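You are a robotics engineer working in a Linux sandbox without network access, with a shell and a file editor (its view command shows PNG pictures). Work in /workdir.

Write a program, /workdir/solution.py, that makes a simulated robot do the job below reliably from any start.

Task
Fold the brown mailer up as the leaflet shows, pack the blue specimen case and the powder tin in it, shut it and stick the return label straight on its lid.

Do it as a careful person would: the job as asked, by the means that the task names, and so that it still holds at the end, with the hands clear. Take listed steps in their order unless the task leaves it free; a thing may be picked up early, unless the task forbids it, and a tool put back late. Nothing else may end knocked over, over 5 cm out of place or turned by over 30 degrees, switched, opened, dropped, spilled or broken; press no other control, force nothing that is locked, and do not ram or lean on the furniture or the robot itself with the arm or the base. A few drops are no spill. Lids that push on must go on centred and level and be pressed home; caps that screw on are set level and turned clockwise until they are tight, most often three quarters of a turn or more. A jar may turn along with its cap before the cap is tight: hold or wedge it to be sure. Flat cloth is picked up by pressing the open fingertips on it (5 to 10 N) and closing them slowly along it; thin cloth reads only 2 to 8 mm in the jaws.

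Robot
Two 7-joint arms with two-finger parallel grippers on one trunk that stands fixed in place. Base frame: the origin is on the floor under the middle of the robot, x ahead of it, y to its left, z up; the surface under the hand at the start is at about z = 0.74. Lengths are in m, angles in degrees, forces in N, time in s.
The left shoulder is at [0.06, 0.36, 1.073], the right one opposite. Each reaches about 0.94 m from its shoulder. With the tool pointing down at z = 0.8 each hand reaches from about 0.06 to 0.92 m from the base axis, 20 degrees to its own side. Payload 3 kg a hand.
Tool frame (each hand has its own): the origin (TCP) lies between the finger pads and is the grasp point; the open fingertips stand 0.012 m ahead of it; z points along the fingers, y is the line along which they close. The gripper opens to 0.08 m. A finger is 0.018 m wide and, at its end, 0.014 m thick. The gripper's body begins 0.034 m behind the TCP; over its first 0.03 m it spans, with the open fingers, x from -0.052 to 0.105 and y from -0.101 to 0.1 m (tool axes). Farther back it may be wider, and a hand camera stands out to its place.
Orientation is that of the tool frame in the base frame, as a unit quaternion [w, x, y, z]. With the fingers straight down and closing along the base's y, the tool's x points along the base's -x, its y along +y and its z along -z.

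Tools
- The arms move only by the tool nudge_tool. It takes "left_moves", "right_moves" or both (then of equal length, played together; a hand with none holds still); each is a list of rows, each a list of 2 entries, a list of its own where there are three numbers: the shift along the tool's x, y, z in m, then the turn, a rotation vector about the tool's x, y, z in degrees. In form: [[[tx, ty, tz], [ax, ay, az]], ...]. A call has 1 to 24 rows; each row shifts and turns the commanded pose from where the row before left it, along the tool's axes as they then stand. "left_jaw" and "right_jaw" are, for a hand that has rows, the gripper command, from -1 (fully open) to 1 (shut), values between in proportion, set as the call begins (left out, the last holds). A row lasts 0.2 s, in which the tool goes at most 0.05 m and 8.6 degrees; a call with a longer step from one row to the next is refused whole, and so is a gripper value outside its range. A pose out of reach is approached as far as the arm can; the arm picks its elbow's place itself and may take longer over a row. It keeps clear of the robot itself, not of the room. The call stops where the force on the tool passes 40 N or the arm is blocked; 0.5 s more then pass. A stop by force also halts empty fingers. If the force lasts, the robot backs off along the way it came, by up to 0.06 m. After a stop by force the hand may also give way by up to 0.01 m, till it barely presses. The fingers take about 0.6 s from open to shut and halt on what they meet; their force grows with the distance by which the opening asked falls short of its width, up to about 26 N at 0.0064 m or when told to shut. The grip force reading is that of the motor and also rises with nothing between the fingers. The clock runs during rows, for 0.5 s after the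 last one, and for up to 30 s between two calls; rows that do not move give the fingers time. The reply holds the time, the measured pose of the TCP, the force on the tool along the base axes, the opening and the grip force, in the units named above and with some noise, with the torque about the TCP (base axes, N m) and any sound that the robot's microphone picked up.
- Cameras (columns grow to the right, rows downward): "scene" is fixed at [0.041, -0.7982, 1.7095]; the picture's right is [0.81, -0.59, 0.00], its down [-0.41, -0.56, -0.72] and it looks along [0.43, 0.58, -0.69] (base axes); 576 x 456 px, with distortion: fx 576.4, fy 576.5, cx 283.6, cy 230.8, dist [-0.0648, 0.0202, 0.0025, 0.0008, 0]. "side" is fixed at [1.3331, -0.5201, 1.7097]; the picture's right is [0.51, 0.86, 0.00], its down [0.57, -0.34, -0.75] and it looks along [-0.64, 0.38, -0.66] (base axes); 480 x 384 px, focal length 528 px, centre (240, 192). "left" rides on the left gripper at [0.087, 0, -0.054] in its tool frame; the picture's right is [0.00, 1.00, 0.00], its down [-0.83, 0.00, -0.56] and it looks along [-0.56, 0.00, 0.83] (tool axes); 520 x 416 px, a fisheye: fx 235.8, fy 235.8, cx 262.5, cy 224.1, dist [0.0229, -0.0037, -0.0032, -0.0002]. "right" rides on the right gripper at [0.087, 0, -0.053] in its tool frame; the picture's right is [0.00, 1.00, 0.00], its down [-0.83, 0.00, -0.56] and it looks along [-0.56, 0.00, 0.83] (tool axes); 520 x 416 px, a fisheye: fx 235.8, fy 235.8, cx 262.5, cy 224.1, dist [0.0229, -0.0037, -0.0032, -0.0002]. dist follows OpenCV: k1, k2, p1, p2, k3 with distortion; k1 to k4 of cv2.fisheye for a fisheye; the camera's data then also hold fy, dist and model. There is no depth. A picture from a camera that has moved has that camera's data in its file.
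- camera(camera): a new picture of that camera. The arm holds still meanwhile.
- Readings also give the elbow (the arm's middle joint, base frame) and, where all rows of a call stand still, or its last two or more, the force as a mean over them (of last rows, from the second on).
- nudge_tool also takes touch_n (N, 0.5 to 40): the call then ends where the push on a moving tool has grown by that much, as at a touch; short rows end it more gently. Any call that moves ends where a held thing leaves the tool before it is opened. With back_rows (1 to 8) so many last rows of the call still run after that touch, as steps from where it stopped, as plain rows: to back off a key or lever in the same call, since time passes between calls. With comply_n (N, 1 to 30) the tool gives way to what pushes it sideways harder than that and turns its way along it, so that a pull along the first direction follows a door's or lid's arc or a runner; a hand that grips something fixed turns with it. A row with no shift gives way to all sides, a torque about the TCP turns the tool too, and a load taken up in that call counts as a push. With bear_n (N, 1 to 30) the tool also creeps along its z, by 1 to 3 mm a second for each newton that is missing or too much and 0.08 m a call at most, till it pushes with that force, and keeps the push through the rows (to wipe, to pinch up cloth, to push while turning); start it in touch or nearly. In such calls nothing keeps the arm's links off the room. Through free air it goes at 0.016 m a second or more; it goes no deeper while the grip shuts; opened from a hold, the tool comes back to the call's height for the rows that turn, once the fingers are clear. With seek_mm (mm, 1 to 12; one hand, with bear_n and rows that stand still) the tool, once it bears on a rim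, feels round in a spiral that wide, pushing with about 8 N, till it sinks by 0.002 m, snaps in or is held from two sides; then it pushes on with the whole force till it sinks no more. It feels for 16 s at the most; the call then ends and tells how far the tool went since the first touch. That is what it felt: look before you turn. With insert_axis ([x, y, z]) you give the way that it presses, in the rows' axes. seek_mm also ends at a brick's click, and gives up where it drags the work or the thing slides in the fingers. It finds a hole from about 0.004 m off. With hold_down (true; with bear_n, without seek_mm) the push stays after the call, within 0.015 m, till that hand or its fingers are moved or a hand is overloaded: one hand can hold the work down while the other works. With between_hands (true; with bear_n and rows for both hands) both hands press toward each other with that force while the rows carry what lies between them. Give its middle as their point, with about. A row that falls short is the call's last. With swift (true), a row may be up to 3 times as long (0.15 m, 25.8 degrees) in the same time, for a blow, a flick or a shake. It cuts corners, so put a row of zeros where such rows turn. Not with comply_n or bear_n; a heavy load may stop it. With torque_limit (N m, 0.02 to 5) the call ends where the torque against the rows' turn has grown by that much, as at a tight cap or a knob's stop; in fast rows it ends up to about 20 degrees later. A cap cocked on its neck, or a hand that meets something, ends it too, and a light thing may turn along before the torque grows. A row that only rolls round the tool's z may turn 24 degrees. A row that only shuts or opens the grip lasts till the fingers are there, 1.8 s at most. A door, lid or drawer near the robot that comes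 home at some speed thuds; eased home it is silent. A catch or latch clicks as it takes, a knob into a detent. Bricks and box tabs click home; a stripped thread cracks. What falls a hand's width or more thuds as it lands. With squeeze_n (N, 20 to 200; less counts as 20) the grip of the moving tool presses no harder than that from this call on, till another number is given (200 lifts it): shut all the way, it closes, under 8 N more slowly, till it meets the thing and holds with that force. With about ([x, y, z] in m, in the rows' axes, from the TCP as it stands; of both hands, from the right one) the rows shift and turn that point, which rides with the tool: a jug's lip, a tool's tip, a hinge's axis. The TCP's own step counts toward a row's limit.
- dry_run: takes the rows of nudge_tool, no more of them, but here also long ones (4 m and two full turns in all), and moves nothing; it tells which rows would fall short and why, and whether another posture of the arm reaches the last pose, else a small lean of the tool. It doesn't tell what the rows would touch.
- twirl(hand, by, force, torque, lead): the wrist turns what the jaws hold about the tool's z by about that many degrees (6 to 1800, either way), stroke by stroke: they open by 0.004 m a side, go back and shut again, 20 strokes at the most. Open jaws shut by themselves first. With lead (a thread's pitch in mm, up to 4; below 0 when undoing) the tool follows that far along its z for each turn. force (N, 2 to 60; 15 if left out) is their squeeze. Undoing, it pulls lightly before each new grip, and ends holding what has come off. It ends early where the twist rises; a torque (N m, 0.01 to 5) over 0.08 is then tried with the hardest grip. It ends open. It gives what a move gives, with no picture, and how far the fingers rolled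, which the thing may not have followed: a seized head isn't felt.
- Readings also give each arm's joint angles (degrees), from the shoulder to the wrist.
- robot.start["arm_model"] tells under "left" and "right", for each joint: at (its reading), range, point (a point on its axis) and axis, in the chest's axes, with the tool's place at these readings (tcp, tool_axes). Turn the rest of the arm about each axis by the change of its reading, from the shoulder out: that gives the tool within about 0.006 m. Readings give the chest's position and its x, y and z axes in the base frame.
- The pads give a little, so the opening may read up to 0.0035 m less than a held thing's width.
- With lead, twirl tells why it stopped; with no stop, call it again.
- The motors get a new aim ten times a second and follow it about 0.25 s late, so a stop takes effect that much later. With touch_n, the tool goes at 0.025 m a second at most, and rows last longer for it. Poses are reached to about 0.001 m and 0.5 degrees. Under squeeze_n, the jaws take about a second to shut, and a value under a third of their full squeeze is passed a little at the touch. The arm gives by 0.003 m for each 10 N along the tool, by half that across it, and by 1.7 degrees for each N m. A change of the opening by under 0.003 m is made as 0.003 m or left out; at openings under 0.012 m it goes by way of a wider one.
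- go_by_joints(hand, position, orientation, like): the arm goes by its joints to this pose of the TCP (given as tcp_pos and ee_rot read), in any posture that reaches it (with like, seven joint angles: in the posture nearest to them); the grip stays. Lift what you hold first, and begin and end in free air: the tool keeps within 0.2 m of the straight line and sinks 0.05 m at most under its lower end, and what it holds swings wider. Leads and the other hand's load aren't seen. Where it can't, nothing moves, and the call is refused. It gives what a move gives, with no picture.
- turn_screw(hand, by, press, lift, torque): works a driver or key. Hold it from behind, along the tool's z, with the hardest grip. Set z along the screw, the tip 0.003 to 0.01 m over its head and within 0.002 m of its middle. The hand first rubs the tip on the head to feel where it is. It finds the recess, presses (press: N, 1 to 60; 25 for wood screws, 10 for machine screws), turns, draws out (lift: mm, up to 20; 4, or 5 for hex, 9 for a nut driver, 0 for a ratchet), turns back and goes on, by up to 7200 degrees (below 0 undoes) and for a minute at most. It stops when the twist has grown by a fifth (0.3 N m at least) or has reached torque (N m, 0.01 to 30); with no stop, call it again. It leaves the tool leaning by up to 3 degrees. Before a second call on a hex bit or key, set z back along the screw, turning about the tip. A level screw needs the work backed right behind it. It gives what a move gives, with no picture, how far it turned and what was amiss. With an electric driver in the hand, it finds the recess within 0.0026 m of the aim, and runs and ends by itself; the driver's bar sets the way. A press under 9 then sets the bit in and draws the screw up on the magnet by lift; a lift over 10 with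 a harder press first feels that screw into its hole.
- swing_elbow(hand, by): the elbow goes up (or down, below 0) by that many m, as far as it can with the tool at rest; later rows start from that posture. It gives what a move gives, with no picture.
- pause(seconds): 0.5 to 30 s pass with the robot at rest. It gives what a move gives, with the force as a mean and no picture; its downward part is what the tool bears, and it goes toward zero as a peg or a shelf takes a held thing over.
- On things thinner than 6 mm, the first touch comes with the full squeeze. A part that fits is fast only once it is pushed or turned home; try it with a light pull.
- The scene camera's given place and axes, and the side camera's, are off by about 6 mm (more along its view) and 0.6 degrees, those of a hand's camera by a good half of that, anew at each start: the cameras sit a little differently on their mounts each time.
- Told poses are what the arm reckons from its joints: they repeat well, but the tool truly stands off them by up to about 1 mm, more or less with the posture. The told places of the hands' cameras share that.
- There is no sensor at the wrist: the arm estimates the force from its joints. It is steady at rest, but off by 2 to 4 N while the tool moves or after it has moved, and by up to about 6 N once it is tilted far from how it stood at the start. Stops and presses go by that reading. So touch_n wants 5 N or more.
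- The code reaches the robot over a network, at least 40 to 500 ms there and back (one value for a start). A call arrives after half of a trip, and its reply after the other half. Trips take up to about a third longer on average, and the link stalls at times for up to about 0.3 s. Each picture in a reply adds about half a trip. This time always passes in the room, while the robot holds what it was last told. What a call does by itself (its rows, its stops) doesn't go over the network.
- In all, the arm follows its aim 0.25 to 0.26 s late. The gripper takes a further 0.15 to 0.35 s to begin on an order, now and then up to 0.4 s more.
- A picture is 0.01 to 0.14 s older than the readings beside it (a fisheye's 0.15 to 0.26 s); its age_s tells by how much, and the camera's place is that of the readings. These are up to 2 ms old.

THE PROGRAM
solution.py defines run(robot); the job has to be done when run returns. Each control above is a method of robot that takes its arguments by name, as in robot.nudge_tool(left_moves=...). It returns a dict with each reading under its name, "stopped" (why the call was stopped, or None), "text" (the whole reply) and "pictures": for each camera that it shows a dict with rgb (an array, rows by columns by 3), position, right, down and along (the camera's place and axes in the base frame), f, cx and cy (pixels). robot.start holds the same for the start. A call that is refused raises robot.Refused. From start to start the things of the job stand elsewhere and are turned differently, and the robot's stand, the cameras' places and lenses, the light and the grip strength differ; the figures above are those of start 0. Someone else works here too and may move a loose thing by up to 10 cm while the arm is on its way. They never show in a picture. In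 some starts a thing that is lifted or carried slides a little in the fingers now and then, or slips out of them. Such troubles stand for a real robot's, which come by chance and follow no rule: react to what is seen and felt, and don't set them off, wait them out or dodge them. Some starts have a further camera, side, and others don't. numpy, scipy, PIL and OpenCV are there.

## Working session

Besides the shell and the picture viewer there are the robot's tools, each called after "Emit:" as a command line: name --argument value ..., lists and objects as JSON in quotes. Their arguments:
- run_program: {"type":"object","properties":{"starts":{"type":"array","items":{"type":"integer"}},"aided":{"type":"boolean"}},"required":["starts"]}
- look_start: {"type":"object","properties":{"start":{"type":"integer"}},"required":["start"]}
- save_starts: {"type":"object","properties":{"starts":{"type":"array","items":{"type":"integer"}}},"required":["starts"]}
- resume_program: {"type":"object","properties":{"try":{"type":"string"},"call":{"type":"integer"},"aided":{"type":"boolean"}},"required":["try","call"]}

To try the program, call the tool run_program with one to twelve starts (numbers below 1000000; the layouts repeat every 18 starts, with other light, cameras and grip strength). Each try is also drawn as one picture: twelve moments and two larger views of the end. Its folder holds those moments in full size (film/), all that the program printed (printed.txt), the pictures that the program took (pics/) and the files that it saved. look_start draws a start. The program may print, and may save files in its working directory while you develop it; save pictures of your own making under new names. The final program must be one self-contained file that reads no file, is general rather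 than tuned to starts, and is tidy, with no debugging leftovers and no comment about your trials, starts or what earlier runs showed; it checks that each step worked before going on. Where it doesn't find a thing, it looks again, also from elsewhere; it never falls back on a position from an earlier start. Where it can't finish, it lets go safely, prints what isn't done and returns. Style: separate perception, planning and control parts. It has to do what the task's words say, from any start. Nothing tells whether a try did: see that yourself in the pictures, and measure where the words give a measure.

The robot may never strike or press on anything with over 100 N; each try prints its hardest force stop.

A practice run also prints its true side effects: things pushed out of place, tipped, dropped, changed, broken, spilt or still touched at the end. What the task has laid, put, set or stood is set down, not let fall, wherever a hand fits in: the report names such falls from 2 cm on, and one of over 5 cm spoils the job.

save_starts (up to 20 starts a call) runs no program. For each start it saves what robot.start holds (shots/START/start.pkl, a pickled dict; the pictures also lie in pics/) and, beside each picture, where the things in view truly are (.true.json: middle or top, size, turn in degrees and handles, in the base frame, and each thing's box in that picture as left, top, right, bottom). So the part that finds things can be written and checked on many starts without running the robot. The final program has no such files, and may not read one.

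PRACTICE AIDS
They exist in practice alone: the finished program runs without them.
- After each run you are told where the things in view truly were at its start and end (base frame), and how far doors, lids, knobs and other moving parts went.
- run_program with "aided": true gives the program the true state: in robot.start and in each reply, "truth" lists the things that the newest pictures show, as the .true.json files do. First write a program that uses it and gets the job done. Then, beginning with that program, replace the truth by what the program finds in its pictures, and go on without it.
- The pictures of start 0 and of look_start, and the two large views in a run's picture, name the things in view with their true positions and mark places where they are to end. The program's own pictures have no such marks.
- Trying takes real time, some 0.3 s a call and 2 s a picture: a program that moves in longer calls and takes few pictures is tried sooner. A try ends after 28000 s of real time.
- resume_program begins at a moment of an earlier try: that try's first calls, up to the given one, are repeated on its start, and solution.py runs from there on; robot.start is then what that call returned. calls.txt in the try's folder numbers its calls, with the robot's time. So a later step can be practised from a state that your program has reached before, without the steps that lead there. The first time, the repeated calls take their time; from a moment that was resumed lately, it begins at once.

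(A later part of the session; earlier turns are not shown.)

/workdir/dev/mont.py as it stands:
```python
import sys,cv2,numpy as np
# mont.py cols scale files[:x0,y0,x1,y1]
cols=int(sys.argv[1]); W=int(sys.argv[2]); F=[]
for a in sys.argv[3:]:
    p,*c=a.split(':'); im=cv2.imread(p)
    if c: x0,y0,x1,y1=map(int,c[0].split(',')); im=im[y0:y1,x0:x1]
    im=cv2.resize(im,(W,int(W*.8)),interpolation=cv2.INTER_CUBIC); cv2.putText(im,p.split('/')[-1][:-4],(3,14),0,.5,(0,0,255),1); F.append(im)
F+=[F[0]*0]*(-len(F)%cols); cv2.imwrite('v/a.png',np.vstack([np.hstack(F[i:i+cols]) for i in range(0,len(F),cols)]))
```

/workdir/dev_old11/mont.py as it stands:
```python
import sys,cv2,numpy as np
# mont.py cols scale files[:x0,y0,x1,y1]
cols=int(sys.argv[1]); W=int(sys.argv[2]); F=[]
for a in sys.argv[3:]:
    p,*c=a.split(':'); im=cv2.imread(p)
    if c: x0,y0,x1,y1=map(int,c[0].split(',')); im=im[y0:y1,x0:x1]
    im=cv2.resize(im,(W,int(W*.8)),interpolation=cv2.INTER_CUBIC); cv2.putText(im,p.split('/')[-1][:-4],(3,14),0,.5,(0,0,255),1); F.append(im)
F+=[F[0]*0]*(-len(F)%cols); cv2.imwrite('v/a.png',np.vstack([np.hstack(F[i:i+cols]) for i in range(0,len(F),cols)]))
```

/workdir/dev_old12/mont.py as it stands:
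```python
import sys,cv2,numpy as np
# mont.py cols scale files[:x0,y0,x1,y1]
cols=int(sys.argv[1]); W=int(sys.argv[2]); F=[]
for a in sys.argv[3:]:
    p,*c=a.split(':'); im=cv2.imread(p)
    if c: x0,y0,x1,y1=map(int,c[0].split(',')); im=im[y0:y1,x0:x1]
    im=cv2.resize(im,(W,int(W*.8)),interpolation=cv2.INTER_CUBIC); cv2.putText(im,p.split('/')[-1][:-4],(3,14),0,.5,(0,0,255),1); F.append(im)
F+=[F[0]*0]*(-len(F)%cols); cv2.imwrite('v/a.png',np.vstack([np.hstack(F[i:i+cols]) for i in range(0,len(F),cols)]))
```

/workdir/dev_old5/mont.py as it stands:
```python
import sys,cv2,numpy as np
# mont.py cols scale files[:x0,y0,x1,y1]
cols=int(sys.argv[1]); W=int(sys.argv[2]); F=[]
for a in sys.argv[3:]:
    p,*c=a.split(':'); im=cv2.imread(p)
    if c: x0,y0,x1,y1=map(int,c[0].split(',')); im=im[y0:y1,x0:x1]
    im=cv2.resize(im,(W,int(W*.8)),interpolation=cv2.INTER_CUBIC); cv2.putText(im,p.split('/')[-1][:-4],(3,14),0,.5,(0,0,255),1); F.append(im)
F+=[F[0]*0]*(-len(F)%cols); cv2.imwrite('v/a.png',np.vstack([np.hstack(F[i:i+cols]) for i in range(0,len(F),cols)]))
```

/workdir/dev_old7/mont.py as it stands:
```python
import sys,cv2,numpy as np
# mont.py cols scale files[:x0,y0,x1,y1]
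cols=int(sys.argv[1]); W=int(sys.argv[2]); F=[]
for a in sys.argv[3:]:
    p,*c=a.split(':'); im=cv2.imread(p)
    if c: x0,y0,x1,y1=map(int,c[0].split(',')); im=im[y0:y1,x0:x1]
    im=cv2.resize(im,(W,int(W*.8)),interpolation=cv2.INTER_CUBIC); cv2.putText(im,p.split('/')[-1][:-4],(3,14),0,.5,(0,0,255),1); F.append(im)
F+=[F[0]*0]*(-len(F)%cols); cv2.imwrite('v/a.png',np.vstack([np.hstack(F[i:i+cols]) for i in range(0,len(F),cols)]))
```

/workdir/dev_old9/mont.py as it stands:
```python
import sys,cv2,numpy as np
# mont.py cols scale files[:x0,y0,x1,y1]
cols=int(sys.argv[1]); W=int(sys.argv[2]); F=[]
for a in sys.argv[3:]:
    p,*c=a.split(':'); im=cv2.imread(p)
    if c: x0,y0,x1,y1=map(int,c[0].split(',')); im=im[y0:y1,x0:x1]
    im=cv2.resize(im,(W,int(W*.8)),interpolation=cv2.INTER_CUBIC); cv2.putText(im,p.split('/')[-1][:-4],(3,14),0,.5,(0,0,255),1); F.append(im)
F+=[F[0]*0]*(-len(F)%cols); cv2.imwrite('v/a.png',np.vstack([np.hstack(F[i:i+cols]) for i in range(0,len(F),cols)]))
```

```bash
cd /workdir; cat dev/p_job.py
```

```text
class Bench:
    """Keeps track of the mailer and the things, and of where the hands wait."""

    def __init__(self, robot):
        self.rig = Rig(robot)
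        self.hand = self.rig.hand
        self.left, self.right = self.hand[LEFT], self.hand[RIGHT]
        self.state = dict.fromkeys(PANELS, 0)
        self.things, self.views = {}, []
        self.edge = self.site = None

    @property
    def box(self):
        return Frame(self.state['x'], self.state['y'], self.state['yaw'])

    @property
    def stand(self):
        return Frame(self.state['x'], self.state['y'])

    def expect_at(self, frame):
        self.state.update(x=frame.x, y=frame.y, yaw=frame.yaw)

    def park(self, side, *way):
        """Takes a hand out along the way to its place beside the mailer."""
        hand = self.hand[side]
        hand.move(*way, home(self.stand, side, (way[-1] if way else hand.start)[1]), unload=True)

    def ready(self, side, axes=None, twist=0):
        """Puts a hand beside the mailer in the attitude and posture in which it is to begin."""
        hand = self.hand[side]
        if hand.miss(home(self.stand, side)) > 80:
            self.park(side)
        hand.fly(home(self.stand, side, axes), twist)
        return hand

    def survey(self):
        """Finds the blank, the table's edge and the things, and from the blank how the cameras sit on the hands."""
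        for height, aside in ((235, 70), (310, 150), (270, 0)):
            views = [hand.view() for hand in (self.left, self.right)]
            guess = search_blank(views)
            middle = Frame(**guess).moved(50, 0, -guess['yaw'])
            self.left.fly(home(middle.moved(-130, 70), LEFT))
            for hand in (self.right, self.left):
                for yaw in (45, -135, -90):
                    hand.fly(viewpoint(middle.x, middle.y, height, yaw * hand.side))
                    views.append(hand.view())
                hand.fly(home(middle.moved(-130, aside * hand.side), hand.side))
                views.append(hand.view())
            state, mounts, agreement = fit_mailer(views, guess, {'x': 20, 'y': 20, 'yaw': 5}, calibrate=True)
            self.state.update(state)
            for side, mount in mounts.items():
                self.hand[side].mount[:] = mount
            self.seen('survey', views, guess, agreement)
            self.edge = find_table_edge(views)
            for name, side in (('case', LEFT), ('tin', LEFT), ('label', RIGHT)):
                outer = [view for view in views if view.side == side][::4]
                self.things[name] = find_thing(outer, name, (middle.x, middle.y + 350 * side), (240, 200))
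            if agreement > 0.7 and self.edge and all(self.things.values()):
                self.site = choose_site(self.edge, **self.things); self.mark('survey')
                return
        raise Trouble('not all of the mailer, the case, the tin and the label were found')

    def locate(self, side, in_doubt=(), twist=0):
        """Looks at the mailer and brings its state up to date."""
        hand, stand = self.ready(side, twist=twist), self.stand
        self.views = []
        for u, v, z, yaw in ((25, 110, 240, -90), (-40, 130, 280, -50), (60, 150, 280, -120)):
            hand.move(stand.pose(u, v * side, z, attitude(0, 10 * side, yaw * side)), opening=80, unload=True)
            self.views.append(hand.view())
            state, agreement = find_mailer(self.views, self.state, in_doubt)
            if agreement > 0.6:
                self.state = state; self.seen('locate', self.views, state, agreement)
                return self.box
            self.seen('lost', self.views, self.state, agreement)
        raise Trouble('the mailer does not look as it should')

    def confirm(self, side, least, twist=0):
        """Looks whether the named folds have reached these angles."""
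        self.locate(side, least, twist)
        self.park(side)
        for name, angle in least.items():
            if self.state[name] < angle:
                raise Trouble(f'the {name} stands at only {self.state[name]:.0f} degrees')

    def find(self, name, side):
        """Looks for a thing from right above it; if it is gone, from higher up and on the way to the mailer."""
        hand, last, stand = self.hand[side], self.things[name], self.stand
        beside = stand.y + side * max(200, side * (last.y - stand.y))
        for x, y, z in ((last.x, beside, 130 + THINGS[name][1]), (last.x - 30, beside, 250),
                        (stand.x, stand.y + 220 * side, 250), (stand.x - 20, stand.y + 60 * side, 250)):
            hand.move(viewpoint(x, y, z, -90 * side), opening=80)
            view = hand.view()
            thing = find_thing([view], name, (x, y), (140, 140))
            if thing:
                self.things[name] = thing; self.seen(name, [view], None, 0)
                return thing
        raise Trouble(f'the {name} is nowhere to be seen')

    def make_sure_of(self, name, hand):
        """Takes a last look before a grip."""
        last, view = self.things[name], hand.view()
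        thing = find_thing([view], name, (last.x, last.y), (10, 10)); self.seen('near ' + name, [view], None, thing)
        if not thing or math.hypot(thing.x - last.x, thing.y - last.y) > 8:
            raise Trouble(f'the {name} is not where it seemed to be')

    def withdraw(self):
        """Puts back what is being carried, lets go and takes both hands out of the way."""
        hands = sorted(self.hand.values(), key=lambda hand: hand.loaded)
        for hand in hands:
            hand.least_width = 0
        for hand in hands:
            if hand.taken_from:
                hand.push(hand.raised(100), *hand.taken_from, speed=80)
                hand.taken_from = None
            hand.jaws(min(80, hand.width + 12), squeeze_n=200)
            hand.push(hand.shifted((0, 0, 14)), speed=50, unload=True)
            hand.loaded = False
            hand.push(hand.backed(60), speed=100)
            hand.push(home(self.stand, hand.side, hand.pose[1]), speed=120)

    def attempt(self, step, *arguments):
        """Does a step; after trouble it clears the hands, looks how things stand and tries again."""
        for tried in range(4):
            try:
                if tried:
                    for side in SIDES:
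                        self.locate(side, FOLDS)
                        self.park(side)
                return step(*arguments)
            except Trouble as trouble:
                reason = str(trouble); self.mark('trouble')
                print(f'Trouble: {reason}.')
                self.withdraw()
        raise Trouble(reason)


class Job(Bench):
    """The steps. Each begins and ends with both hands free, and raises Trouble if it did not work."""

    def steps(self):
        return [('fold the back wall up', self.crease_walls),
                ('fold the front wall up', self.push_front_wall),
                ('fold the left ears in', self.fold_ears, LEFT),
                ('fold the right ears in', self.fold_ears, RIGHT),
                ('raise the right wall', self.raise_right_wall),
                ('lock the right wall', self.lock_right_wall),
                ('raise and lock the left wall', self.lock_left_wall),
                ('pack the case', self.pack, 'case', 29, 4),
                ('pack the tin', self.pack, 'tin', -29, 10),
                ('fold the wings and the flap, and shut the lid', self.close_lid),
                ('lay the label on the lid', self.lay_label),
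                ('press the label down', self.press_label)]

    # The front and back walls. A crease keeps only half of its fold, so each is bent far beyond upright.

    def crease_walls(self):
        if self.state['back wall'] > 50 and self.state['front wall'] > 28:
            return
        self.take_front_wall()
        if self.state['back wall'] < 50:
            self.flip_base()
        box, right = self.box, self.right
        self.pin()
        right.move(*[swung(box, right.start, -HALF, a) for a in sweep(0, 53)], speed=100); self.mark('88')
        right.jaws(80)
        right.move(right.shifted((-18, 0, 2)), right.shifted((-18, 0, 25)), speed=50, unload=True)
        self.park(RIGHT, right.shifted((0, 0, 45)))
        self.park(LEFT, self.left.raised(120))
        self.state['front wall'] = 44
        self.confirm(LEFT, {'front wall': 28, 'back wall': 50})

    def drag_to_edge(self):
        """Slides the flat blank under two fingertips till its front wall overhangs the table."""
        hand, axes = self.left, attitude(0, 0, -60)
        for _ in range(9):
            box = self.locate(LEFT)
            if front_wall_overhangs(box, self.edge, self.site):
                return box
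            hand.move(box.pose(50, 0, 60, axes))
            hand.move(box.pose(50, 0, 12, axes), speed=100)
            hand.press(11)
            hand.push(*drag_way(hand.start, box, self.edge, self.site), speed=50, bear_n=20)
            hand.move(hand.raised(120), unload=True); self.mark('drag')
            self.expect_at(self.site)
        raise Trouble('the blank did not come to the edge of the table')

    def pin(self):
        """Holds the blank to the table by its left side panel."""
        box, axes = self.box, attitude(0, 0, -90)
        hand = self.ready(LEFT, axes, 50)
        hand.move(box.pose(0, 170, 50, axes), opening=80)
        hand.move(box.pose(0, 170, 11, axes), speed=100)
        hand.press(11)
        hand.bear(28); self.mark('pin')

    def take_front_wall(self):
        """Grips the front wall with the right hand and sets the blank square on the site."""
        box = self.drag_to_edge()
        self.pin()
        right = self.ready(RIGHT, twist=55)
        right.move(box.pose(0, -55, 140, attitude(0, 0, 90)), box.pose(-60, -55, 80, attitude(-25, 0, 90)),
                   overhang_grip(box, -22, 20), opening=80)
        right.move(overhang_grip(box, -22, -8), overhang_grip(box, 0, -5), overhang_grip(box), speed=100)
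        right.grip(1.5, 5.5); self.mark('grip')
        self.left.move(self.left.raised(120), unload=True)
        right.move(*carried(right.start, box, self.site), speed=100); self.mark('placed')
        self.expect_at(self.site)
        self.state['front wall'] = 32
        self.locate(LEFT, twist=45)

    def flip_base(self):
        """Holds the lid down and tips the base over onto it and back."""
        box, right, axes = self.box, self.right, attitude(20, 0, -179)
        left = self.ready(LEFT, axes, 65)
        left.move(box.pose(178, 82, 80, axes), opening=60)
        left.move(box.pose(178, 82, 12, axes, (9, 0, TIP)), speed=100)
        left.press(15); self.mark('hold')
        held = right.start
        right.move(*flip_way(box, held, 0, 130), speed=100)
        right.push(*flip_way(box, held, 130, 142), speed=25)
        self.rig.wait(2); self.mark('143')
        right.move(*flip_way(box, held, 130, 80), speed=100)
        self.park(LEFT, left.backed(50), box.pose(150, 240, 170, axes))
        right.move(*flip_way(box, held, 80, 0), speed=100); self.mark('0')
        self.state.update({'back wall': 66, 'lid': 1})
        self.confirm(LEFT, {'back wall': 50}, 45)

    def push_front_wall(self):
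        box = self.box
        self.pin()
        right = self.ready(RIGHT, DOWN, 30)
        right.move(box.pose(-60, -90, 110), box.pose(-122, -30, 70), box.pose(-122, -30, 10), opening=0); self.mark('behind')
        right.move(*front_push_way(box, 30, 120), speed=100)
        right.push(*front_push_way(box, 120, 141), speed=20)
        self.rig.wait(2); self.mark('143')
        right.move(*front_push_way(box, 114, 90), box.pose(-85, -30, 48), box.pose(-85, -50, 100), speed=120)
        self.park(RIGHT)
        self.park(LEFT, self.left.raised(120)); self.mark('free')
        self.state['front wall'] = 73
        self.confirm(LEFT, {'front wall': 64})

    def hold_front(self, side, lean=35, v=60, z=53, tilt=0):
        """Holds the box down by its front wall, and moves it back to the site if it has strayed."""
        box, hand = self.locate(side), self.hand[side]
        place, axes = front_grip(box, side, lean, v, z, tilt)
        hand.move(box.pose(-70, 120 * side, 225, axes), *[(place + box.axes @ (-0.01, 0, up), axes) for up in (0.095, 0.045)],
                  opening=50)
        hand.move((place, axes), speed=100)
        hand.grip(1.5, 5.5)
        self.state['front wall'] = 90
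        if math.hypot(box.x - self.site.x, box.y - self.site.y) > 20 or abs(box.yaw - self.site.yaw) > 6:
            hand.move(*carried(hand.start, box, self.site), speed=60)
            self.expect_at(self.site)
            self.locate(-side)
        hand.move(hand.shifted((0, 0, -3)), speed=20); self.mark('holding')

    def let_go(self, side, rest=73):
        hand = self.hand[side]
        hand.jaws(50)
        self.park(side, hand.raised(120), hand.shifted((30, 160 * side, 90)))
        self.state['front wall'] = rest

    # The ears and the side walls

    def fold_ears(self, side):
        self.hold_front(-side)
        box = self.box
        hand = self.ready(side, ear_pose(box, side, -1, 0, 0)[1])
        hand.move(box.pose(-70, 170 * side, 130, attitude(0, 38 * side, 90 * side)), ear_pose(box, side, -1, 0, 50, gap=25), opening=80)
        hand.move(ear_pose(box, side, -1, 0, 35, gap=10), *front_ear_way(box, side, 0, 150), speed=100)
        self.rig.wait(2); self.mark('150')
        hand.move(*front_ear_way(box, side, 150, 90), box.pose(-30, 170 * side, 50, attitude(0, 38 * side, 90 * side)),
                  *[ear_pose(box, side, 1, 0, 21, radius, 20) for radius in (58, 38)], speed=150)
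        hand.move(*[ear_pose(box, side, 1, a, 21) for a in sweep(0, 110, 10)], speed=100); self.mark('110')
        hand.move(ear_pose(box, side, 1, 90, 21), hand.shifted((0, 60 * side, 10)), hand.shifted((-20, 100 * side, 70)), speed=150)
        self.tuck_back_ear(side)
        self.let_go(-side)
        ears = [f'{hand.name} front ear', f'{hand.name} back ear']
        self.state.update(dict.fromkeys(ears, 86))
        self.confirm(-side, dict.fromkeys(ears, 60))

    def tuck_back_ear(self, side):
        box, axes = self.box, attitude(-10, 0, 0)
        hand = self.ready(side, axes)
        hand.move(*[tuck_pose(box, side, 60, z, 20) for z in (100, 60)], opening=80)
        hand.move(tuck_pose(box, side, 60, gap=20), *[tuck_pose(box, side, a) for a in sweep(60, 155, 10)], speed=100)
        self.rig.wait(2); self.mark('top')
        hand.move(*[tuck_pose(box, side, a) for a in sweep(155, 90, 15)], tuck_pose(box, side, 85, gap=15),
                  tuck_pose(box, side, 85, 100, 25), speed=150); self.mark('tucked')
        self.park(side, box.pose(0, 230 * side, 170, axes))

    def lift_side(self, side, lean):
        """Tips the box to get a finger under the side panel, and creases that at the base."""
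        box, holder = self.box, self.hand[-side]
        hand = self.ready(side, attitude(0, 45 * side, 90 * side))
        held = holder.start
        hand.move(*[lift_pose(box, side, 236, z) for z in (110, 60)], opening=80)
        holder.move(*[swung(box, held, HALF, a) for a in (6, 12, 18, 24)], speed=100)
        hand.move(*[lift_pose(box, side, v, z) for v, z in ((236, 18), (202, 18), (196, 45))], speed=120); self.mark('under')
        holder.move(*[swung(box, held, HALF, a) for a in (18, 12, 8, 4)], speed=80)
        holder.move(held, swung(box, held, -HALF, -lean), speed=20)
        hand.move(*lift_way(box, side, (112, 25, 50), (106, 55, 68)), speed=100); self.mark('68')
        hand.move(*lift_way(box, side, (80, 66, 66), (72, 42, 42), (52, 36, 36)), speed=100)
        hand.move(*lift_way(box, side, (52, 44, 90)), speed=70)
        self.rig.wait(1.5); self.mark('up')
        way = [lift_pose(box, side, v, z) for v, z in ((140, 40), (200, 70), (220, 130))]
        hand.move(*way, home(box, side, way[-1][1]), speed=150); self.mark('back')
        self.state.update(side_folds(side, 45, 2, 2))

    def raise_right_wall(self):
        self.hold_front(LEFT)
        self.lift_side(RIGHT, 8)
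        self.let_go(LEFT)
        self.confirm(RIGHT, {'right outer wall': 30})

    def brace(self):
        """Drags the left back ear by its top edge till the back wall stands upright, and holds both left ears down."""
        box = self.locate(LEFT)
        lean = 90 - self.state['back wall']
        u = back_ear_corner(lean)[0] - 31
        way = [level_pose(box, LEFT, *place) for place in ((0, 190, 110), (u, 130, 68), (u, 81.5, 68))]
        hand = self.ready(LEFT, way[0][1])
        hand.move(*way, opening=45)
        hand.move(level_pose(box, LEFT, u, 81.5, 55), speed=15, touch_n=6); self.mark('touch')
        way = [hand.shifted(box.axes @ (back_ear_corner(a) - back_ear_corner(lean))) for a in np.linspace(lean, 0, 15)]
        hand.bear(14, STILL * 3 + hand.rows(way, 100)[0] + STILL * 3, (0, 0, -1))
        hand.bear(22, axis=(0, 0, -1)); self.mark('press')

    def roll_side(self, side):
        """Comes in under the raised side panel and rolls it over the ears, till both its walls lie between the jaws."""
        box = self.box
        hand = self.ready(side, attitude(0, 45 * side))
        hand.move(*[roll_pose(box, side, v, z, 45, 55) for v, z in ((255, 110), (250, 45))], opening=55)
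        hand.move(*[roll_pose(box, side, *place, 55) for place in ((248, 30, 35), (215, 30, 35), (185, 48, 45), (130, 48, 45))],
                  speed=100); self.mark('half')
        hand.move(roll_pose(box, side, 90, 48, 45, 55), speed=60); self.mark('over')
        for opening, *place in ((55, 42, 30, 55), (55, 34, 15, 42), (42, 28, 6, 28), (28, 24, 0, 22)):
            hand.move(roll_pose(box, side, 90.5, *place), opening=opening, speed=40)
        self.mark('22')
        self.state.update(side_folds(side, 51, 50, 65))
        self.seat_tab(side)
        hand.jaws(24, squeeze_n=200)
        self.park(side, hand.raised(130), box.pose(-15, 220 * side, 160)); self.mark('rolled')
        self.state.update(side_folds(side, 90, 90, 90))

    def seat_tab(self, side):
        """Pinches the double wall and presses on its top with the palm; the hand sinks as the tab enters the slot."""
        box, hand = self.box, self.hand[side]
        for opening in (0, 9.1, 9.4, 8.8, 9.1, 0):
            hand.move(roll_pose(box, side, 90, 27.5, 0, 10), opening=opening, speed=2.5, squeeze_n=20); self.mark('pinch')
            if hand.width < 11:
                hand.bear(30); self.mark('bear')
                hand.jaws(14)
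                hand.bear(30); self.mark('palm')
                if box.local(hand.tip)[2] < 20.5:
                    return
            hand.jaws(22)
            hand.move(roll_pose(box, side, 90, 24, 0, 10), speed=40, unload=True); self.mark('again')
        raise Trouble(f'the {hand.name} wall did not lock')

    def lock_right_wall(self):
        """The wall only goes over ears whose walls stand upright, so the left hand keeps them so."""
        self.hold_front(RIGHT, 0, 35, 50, 2)
        self.brace()
        self.let_go(RIGHT, 88)
        self.roll_side(RIGHT)
        left = self.left
        left.move(*[left.shifted((0, v, z)) for v, z in ((0, 14), (70, 25), (110, 70))], unload=True, speed=120); self.mark('unbraced')
        self.park(LEFT)
        self.state['back wall'] = 90
        self.confirm(RIGHT, {'right outer wall': 78})

    def lock_left_wall(self):
        self.hold_front(RIGHT, tilt=2)
        if self.state['left outer wall'] < 30:
            self.lift_side(LEFT, 0)
        self.roll_side(LEFT)
        self.let_go(RIGHT, 89)
        self.confirm(LEFT, {'left outer wall': 78})

    # Packing

    def is_packed(self, thing):
        return thing is not None and np.all(abs(self.box.local(thing.origin)[:2]) < (HALF - 15, SIDE - 25))

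    def pack(self, name, v, lean):
        hand, box = self.ready(LEFT), self.box
        if not self.is_packed(self.find(name, LEFT)):
            grip = item_grip(box, name, self.things[name])
            hand.move(grip.pose(0, 0, 100), grip.pose(0, 0, 40))
            self.make_sure_of(name, hand)
            if hand.move(grip.pose(0, 0, 9), speed=25, touch_n=8):
                raise Trouble(f'the fingers did not get down beside the {name}')
            hand.grip(44, 52); self.mark('picked')
            way = carry_way(box, grip, v)
            hand.taken_from = way[-2::-1] + [grip.pose(0, 0, 11)]
            hand.move(*way, unload=True, speed=150)
            hand.move(release_pose(box, v, lean), speed=25, touch_n=8); self.mark('in')
            if box.local(hand.tip)[2] > 40:
                raise Trouble(f'the {name} did not go down into the box')
            hand.taken_from = None
            hand.jaws(hand.width + 5)
            hand.move(box.pose(-7, v, 100), box.pose(-25, v, 130), box.pose(-25, 230, 160), speed=150); self.mark('packed')
        box = self.locate(LEFT)
        self.park(LEFT)
        if not self.is_packed(find_thing(self.views, name, (box.x, box.y), (30, 60))):
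            raise Trouble(f'the {name} is not seen in the box')

    # The lid

    def hold_side(self):
        """Presses the box to the table by the top of its left wall."""
        way = [level_pose(self.box, LEFT, -7, v, z) for v, z in ((200, 130), (130, 80), (83, 76))]
        hand = self.ready(LEFT, way[0][1])
        hand.move(*way, opening=50)
        hand.press(18); self.mark('pressing')

    def fold_wing(self, side):
        """Folds a wing onto the lid and keeps both in the grip."""
        box, axes = self.box, attitude(0, 72 * side, 90 * side)
        hand = self.ready(side, axes)
        hand.move(box.pose(100, 170 * side, 150, axes), opening=50)
        hand.move(wing_pose(box, side, 0, 15), *[wing_pose(box, side, a) for a in sweep(0, 140, 10)], speed=100); self.mark('140')
        hand.move(box.pose(HALF - MID, side * 46, 120, axes), speed=50)
        hand.grip(4.5, 9)
        self.rig.wait(2); self.mark('pinched')
        self.state[f'{hand.name} wing'] = 100

    def leave(self, side):
        """Takes a hand off a wing or off the wall."""
        hand = self.hand[side]
        if hand.width < 20:
            hand.move(hand.shifted((-26, 0, 0)), opening=80, speed=45)
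        else:
            hand.move(hand.shifted((0, 0, 12)), speed=100)
        self.park(side, hand.shifted((0, 50 * side, 5)), hand.shifted((0, 110 * side, 50))); self.mark('left')

    def fold_flap(self):
        box, hand = self.box, self.ready(LEFT, DOWN)
        hand.move(box.pose(40, 170, 250), flap_pose(box, 0, 85, 15), opening=80)
        hand.move(flap_pose(box, 0, gap=12), *[flap_pose(box, a) for a in sweep(0, 130, 10)], speed=100)
        self.rig.wait(2); self.mark('flap')
        hand.move(*[flap_pose(box, a, gap=4) for a in sweep(130, 70, 15)], box.pose(0, 76, 240), box.pose(40, 190, 240), speed=150)
        self.state['flap'] = 71

    def shut_lid(self):
        box, hand = self.box, self.ready(RIGHT, twist=20)
        way = shut_way(box)
        hand.move(box.pose(40, -150, 245, attitude(15, 0, 90)), box.pose(45, -10, 235, attitude(20, 0, 90)), way[0], opening=STRADDLE)
        hand.move(*way[1:], speed=50); self.mark('68')
        hand.move(lid_pose(box, 72, -5), lid_pose(box, 80), lid_pose(box, 86), speed=40); self.mark('86')
        hand.move(lid_pose(box, 90), speed=10)
        hand.bear(12); self.mark('90')
        if box.local(hand.tip)[2] > 68:
            raise Trouble('the lid does not go down')
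        self.park(RIGHT, hand.raised(150)); self.mark('shut')
        self.state.update({'lid': 91, 'flap': 88})

    def close_lid(self):
        self.hold_side()
        if self.state['lid'] < 10:
            self.fold_wing(RIGHT)
            self.leave(LEFT)
            self.fold_flap()
            self.fold_wing(LEFT)
            self.leave(LEFT)
            self.locate(LEFT)
            self.hold_side()
            self.leave(RIGHT)
        self.confirm(RIGHT, {'left wing': 80, 'right wing': 80, 'flap': 55})
        self.shut_lid()
        self.leave(LEFT)
        self.confirm(LEFT, {'lid': 85, 'flap': 78})

    # The label

    def take_label(self):
        """Pinches the label's free end and peels it off the feeder; gives the hand's attitude to it."""
        hand = self.ready(RIGHT, twist=45)
        label = self.find('label', RIGHT)
        axes = label_attitude(label)
        hand.fly(label_pose(label, axes, -40, 190))
        hand.move(label_pose(label, axes, -70, 130))
        self.make_sure_of('label', hand)
        hand.move(label_pose(label, axes, -55, 85), opening=36)
        hand.move(label_pose(label, axes, -21, 78), speed=60)
        hand.jaws(0); self.mark('grip')
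        hand.move(label_pose(label, axes, -10, 100), label_pose(label, axes, 8, 135), speed=25)
        hand.move(label_pose(label, axes, 0, 160), speed=50); self.mark('peeled')
        return axes

    def lay_label(self):
        """The right hand lays the label on, and the left one holds it there while the right one lets go."""
        right, axes, hold = self.right, self.take_label(), attitude(42, 0, -179)
        box = self.locate(LEFT)
        left = self.ready(LEFT, hold, 50)
        left.move(box.pose(110, 0, 130, hold))
        right.move(*[label_pose(box, axes, 3.7, z) for z in (160, 130)], speed=120)
        for v in (0, 25):
            left.move(box.pose(110, v, 130 + v, hold))
            view = left.view()
            offset = find_label(view, box, 19, 114, 57); self.seen('held', [view], None, offset)
            if offset:
                break
        else:
            raise Trouble('the label is not in the hand')
        u, v, yaw = offset - np.clip(offset, (-3, -3, -1), (3, 3, 1))
        right.move(*lay_way(box.moved(0, 0, -yaw).moved(-u, -v), axes), speed=30); self.mark('laid')
        left.move(box.pose(50, 0, 100, hold), box.pose(24, 0, 76, hold, (9, 0, TIP)), opening=14, speed=100)
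        left.press(8); self.mark('pressed')
        right.jaws(12)
        right.move(right.shifted((-15, 0, 3)), right.shifted((-45, 0, 13)), speed=30); self.mark('back')
        self.park(LEFT, left.shifted((0, 0, 20)), box.pose(110, 60, 150, hold))
        right.move(box.pose(-70, 0, 130, axes))
        right.fly(box.pose(-20, -60, 190, attitude(0, 0, 90)))

    def press_label(self):
        hand, axes = self.right, attitude(0, 0, 90)
        label = self.look_at_label()
        hand.move(label.pose(0, -40, 150, axes), label.pose(0, 0, 75, axes), opening=0)
        for u in (0, 14, 27, -13, -26):
            for v in (0, -22, -11, 11, 22):
                hand.move(label.pose(u, v, 69, axes), speed=100, unload=True)
                hand.press(7.5)
                hand.move(hand.shifted((0, 0, 6)), speed=100, unload=True)
        self.park(RIGHT, hand.raised(150)); self.mark('rubbed')
        self.look_at_label()

    def look_at_label(self):
        for side in (RIGHT, LEFT):
            box = self.locate(side)
            offset = find_label(self.views[-1], box, 0, TOP, 0); self.seen('stuck', self.views, None, offset)
            self.park(side)
            if offset:
                return box.moved(*offset)
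        raise Trouble('the label is not seen on the lid')


def run(robot):
    job = Job(robot)
    steps = job.steps()
    try:
        job.survey()
        while steps:
            job.attempt(*steps[0][1:])
            del steps[0]
        print('The mailer is folded, packed, shut and labelled.')
    except Trouble as trouble:
        print(f'Gave up, because {trouble}. Not done:', '; '.join(step[0] for step in steps))
```

```bash
cd /workdir; F=""; for d in runs/068_*; do P=($(ls $d/pics/*.png)); n=${#P[@]}; F="$F ${P[$((n-9))]} ${P[$((n-1))]}"; done; python3 dev/mont.py 4 440 $F; echo $F
```

```text
runs/068_start304/pics/400_left.png runs/068_start304/pics/578_right.png runs/068_start305/pics/408_left.png runs/068_start305/pics/585_right.png runs/068_start306/pics/399_left.png runs/068_start306/pics/576_right.png runs/068_start307/pics/425_left.png runs/068_start307/pics/603_right.png runs/068_start308/pics/435_left.png runs/068_start308/pics/611_right.png runs/068_start310/pics/398_left.png runs/068_start310/pics/574_right.png
```

View /workdir/v/a.png

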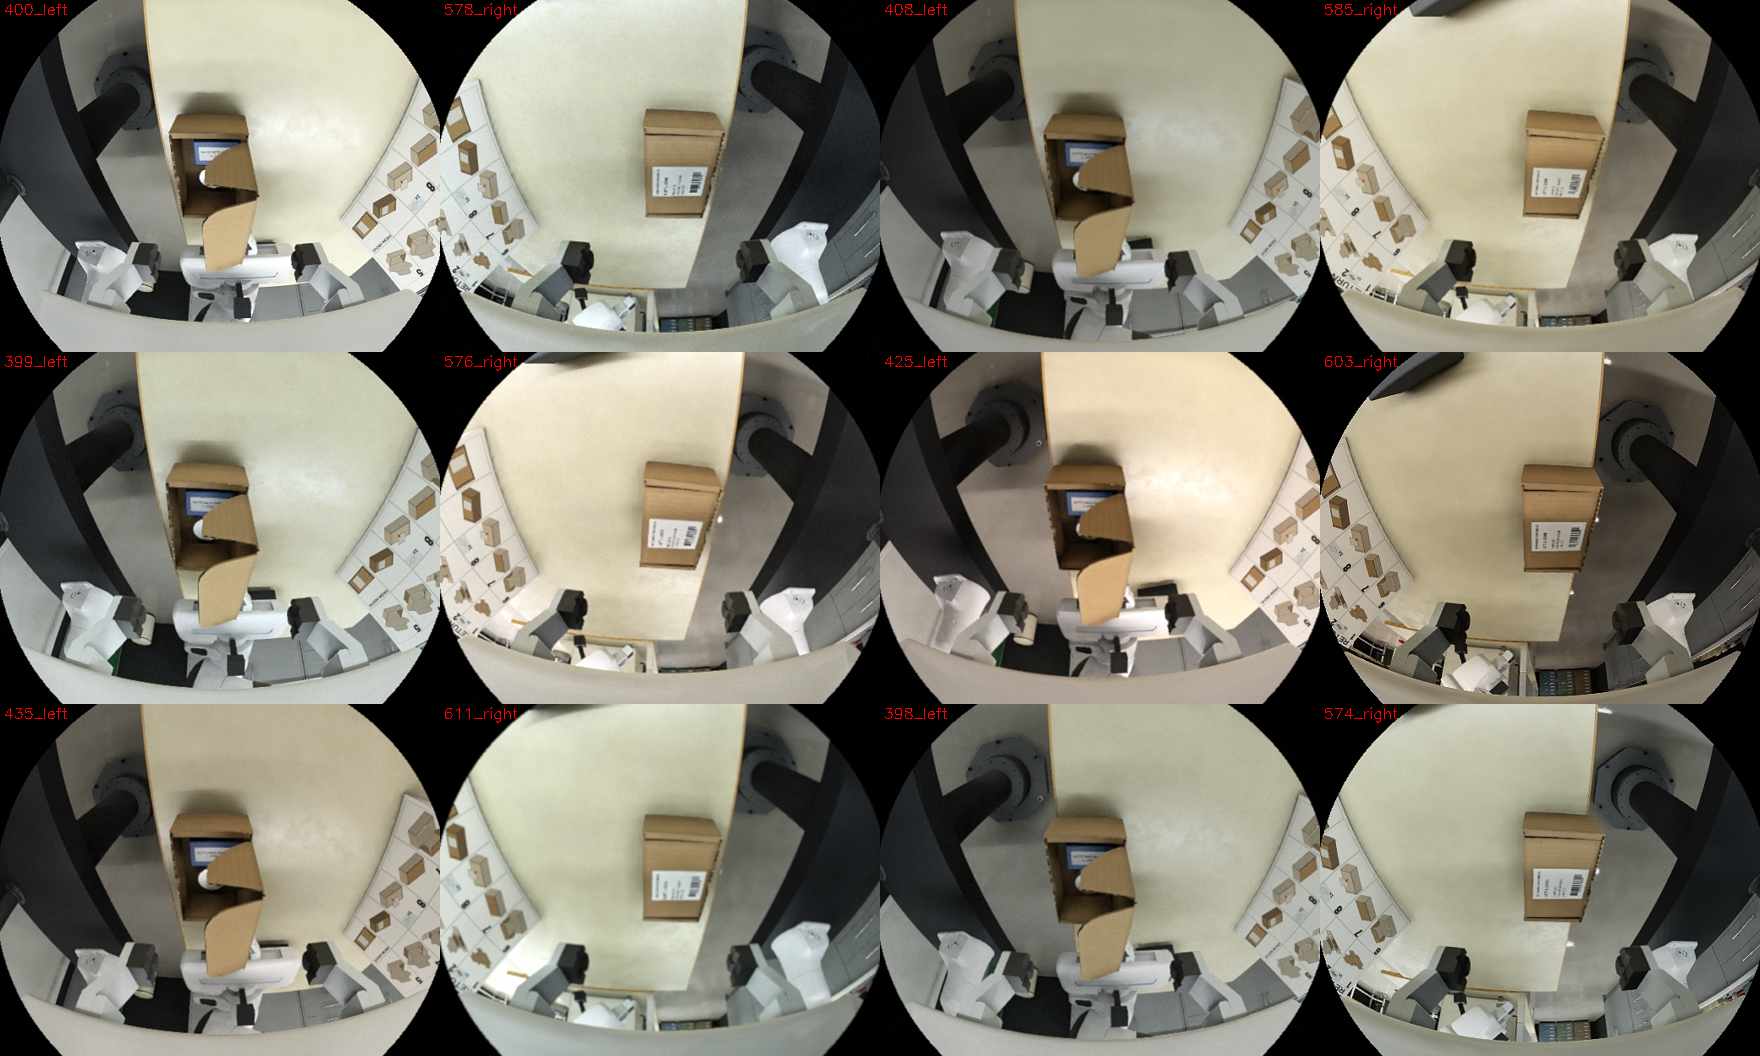

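```bash
cd /workdir; ls runs/068_start307/pics/*.png | xargs -n1 basename | tr '\n' ' '; echo; P=($(ls runs/068_start307/pics/3[2-9]*_left.png)); python3 dev/mont.py 4 440 ${P[@]:0:8}; cp v/a.png v/b307.png; grep -nE "print|open\(|truth|TODO|debug|start [0-9]|run [0-9]|pickle|imwrite|np\.load|sleep" solution.py; grep -n "^import\|^from" solution.py; grep -n "#" solution.py | head -70; python3 -m pyflakes solution.py 2>&1 | head
```

```text
000_left.png 000_right.png 000_scene.png 000_side.png 002_left.png 004_right.png 009_right.png 013_right.png 016_right.png 020_right.png 024_left.png 028_left.png 031_left.png 035_left.png 041_left.png 056_left.png 079_left.png 100_left.png 119_left.png 142_left.png 148_right.png 176_right.png 181_left.png 209_left.png 214_left.png 237_right.png 242_right.png 251_left.png 281_right.png 287_right.png 324_left.png 330_left.png 333_left.png 345_left.png 351_right.png 356_left.png 359_left.png 372_left.png 377_left.png 380_left.png 392_left.png 425_left.png 436_right.png 452_left.png 457_right.png 461_right.png 471_left.png 479_left.png 494_right.png 603_right.png 
962:                print(f'Trouble: {reason}.')
1376:        print('The mailer is folded, packed, shut and labelled.')
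1378:        print(f'Gave up, because {trouble}. Not done:', '; '.join(step[0] for step in steps))
2:import math
3:import re
5:import cv2
6:import numpy as np
7:from scipy import ndimage, optimize
8:from scipy.spatial.transform import Rotation
10:# Geometry. Places on the table are in mm, angles in degrees.
76:# The mailer's frame lies under the middle of its base, with u toward the lid of the flat blank.
87:# name: (outline of the top, its height, the turns it may lie at)
139:# Perception
427:# Planning. These functions only compute poses; a pose is the TCP's place and the tool's axes in the base frame.
614:# Control
616:STIFFNESS = 2.4  # N for each mm that a hand is commanded into the work
984:    # The front and back walls. A crease keeps only half of its fold, so each is bent far beyond upright.
1093:    # The ears and the side walls
1210:    # Packing
1238:    # The lid
1304:    # The label
python3.13: No module named pyflakes
```

View /workdir/v/b307.png

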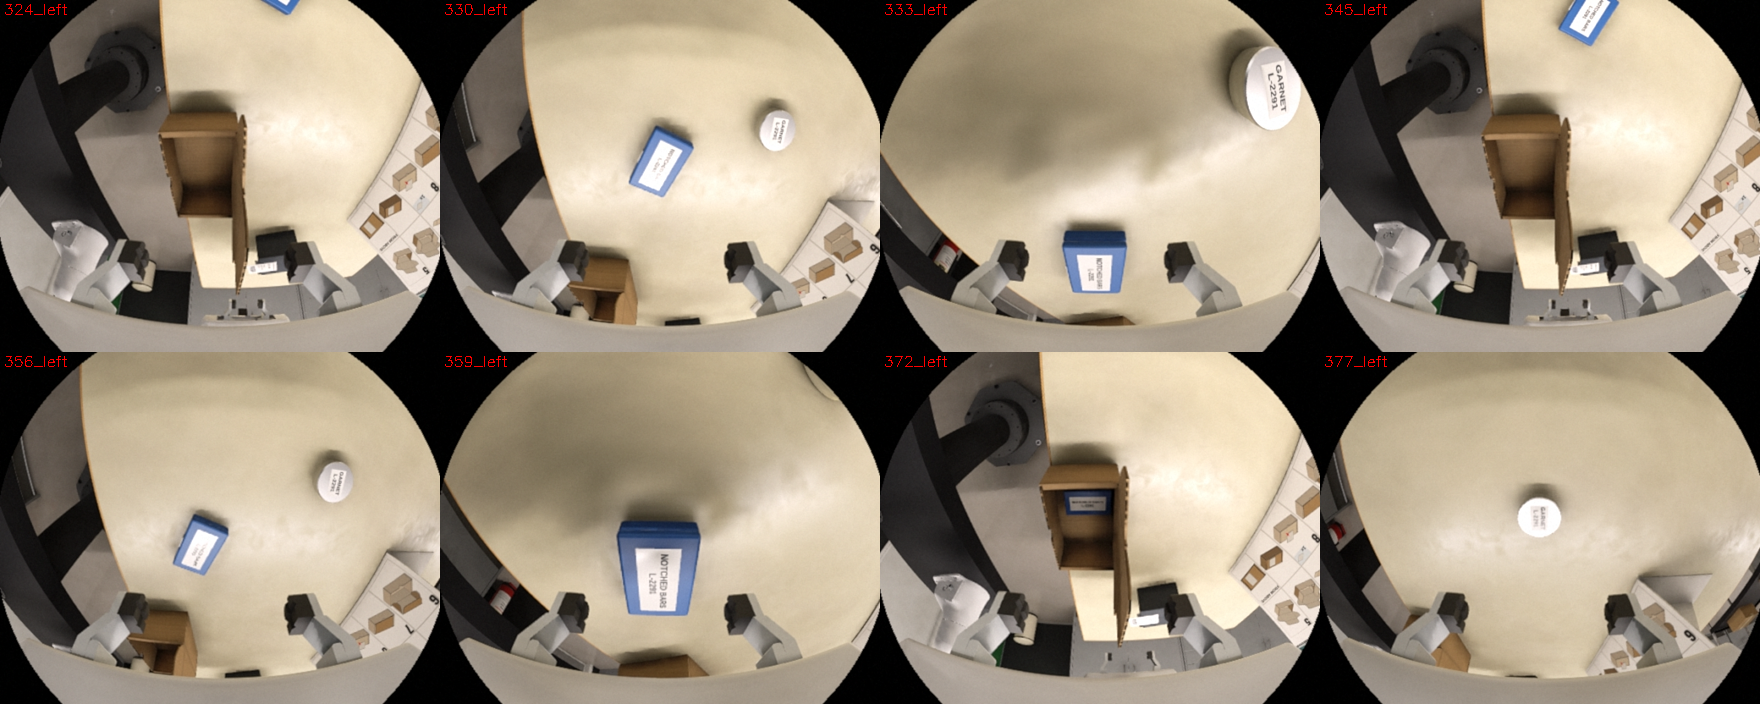

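```bash
cd /workdir; grep -n -A14 "^def flip_way" solution.py; grep -n -A8 "^def overhang_grip" solution.py; cp solution.py sol_v2.py
```

```text
477:def flip_way(box, held, first, last):
478-    """Tips the base over the back crease; past 60 degrees the front wall bends back to keep the hand high."""
479-    return [swung(box, swung(box, (held[0] + box.axes[:, 0] * 0.005 * min(1, a / 60), held[1]), -HALF, min(0, 60 - a)), HALF, a)
480-            for a in sweep(first, last, 6)]
481-
482-
483-def front_push_way(box, first, last):
484-    """The fingers rise with the front wall's top edge till it is upright, and then lean on its face."""
485-    places = [(WALL * cos(a), 80 * sin(a) - 30) if a < 90 else (50 * cos(a), MID + 50 * sin(a) - 2 * cos(a))
486-              for a in sweep(first, last, 6)]
487-    return [box.pose(-HALF - 2 - out, -30, z, DOWN, (-9, 0, TIP)) for out, z in places]
488-
489-
490-def front_grip(box, side, lean, v, z, tilt):
491-    """The grip on the upright front wall, z up from its crease."""
472:def overhang_grip(box, u=0, z=0):
473-    """The grip on the front wall, which lifts it by 35 degrees as the jaws shut."""
474-    return box.pose(u - HALF - 45 * cos(35), -55, z + MID + 45 * sin(35), attitude(-55, 0, 90), (0, 0, 0))
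475-
476-
477-def flip_way(box, held, first, last):
478-    """Tips the base over the back crease; past 60 degrees the front wall bends back to keep the hand high."""
479-    return [swung(box, swung(box, (held[0] + box.axes[:, 0] * 0.005 * min(1, a / 60), held[1]), -HALF, min(0, 60 - a)), HALF, a)
480-            for a in sweep(first, last, 6)]
```

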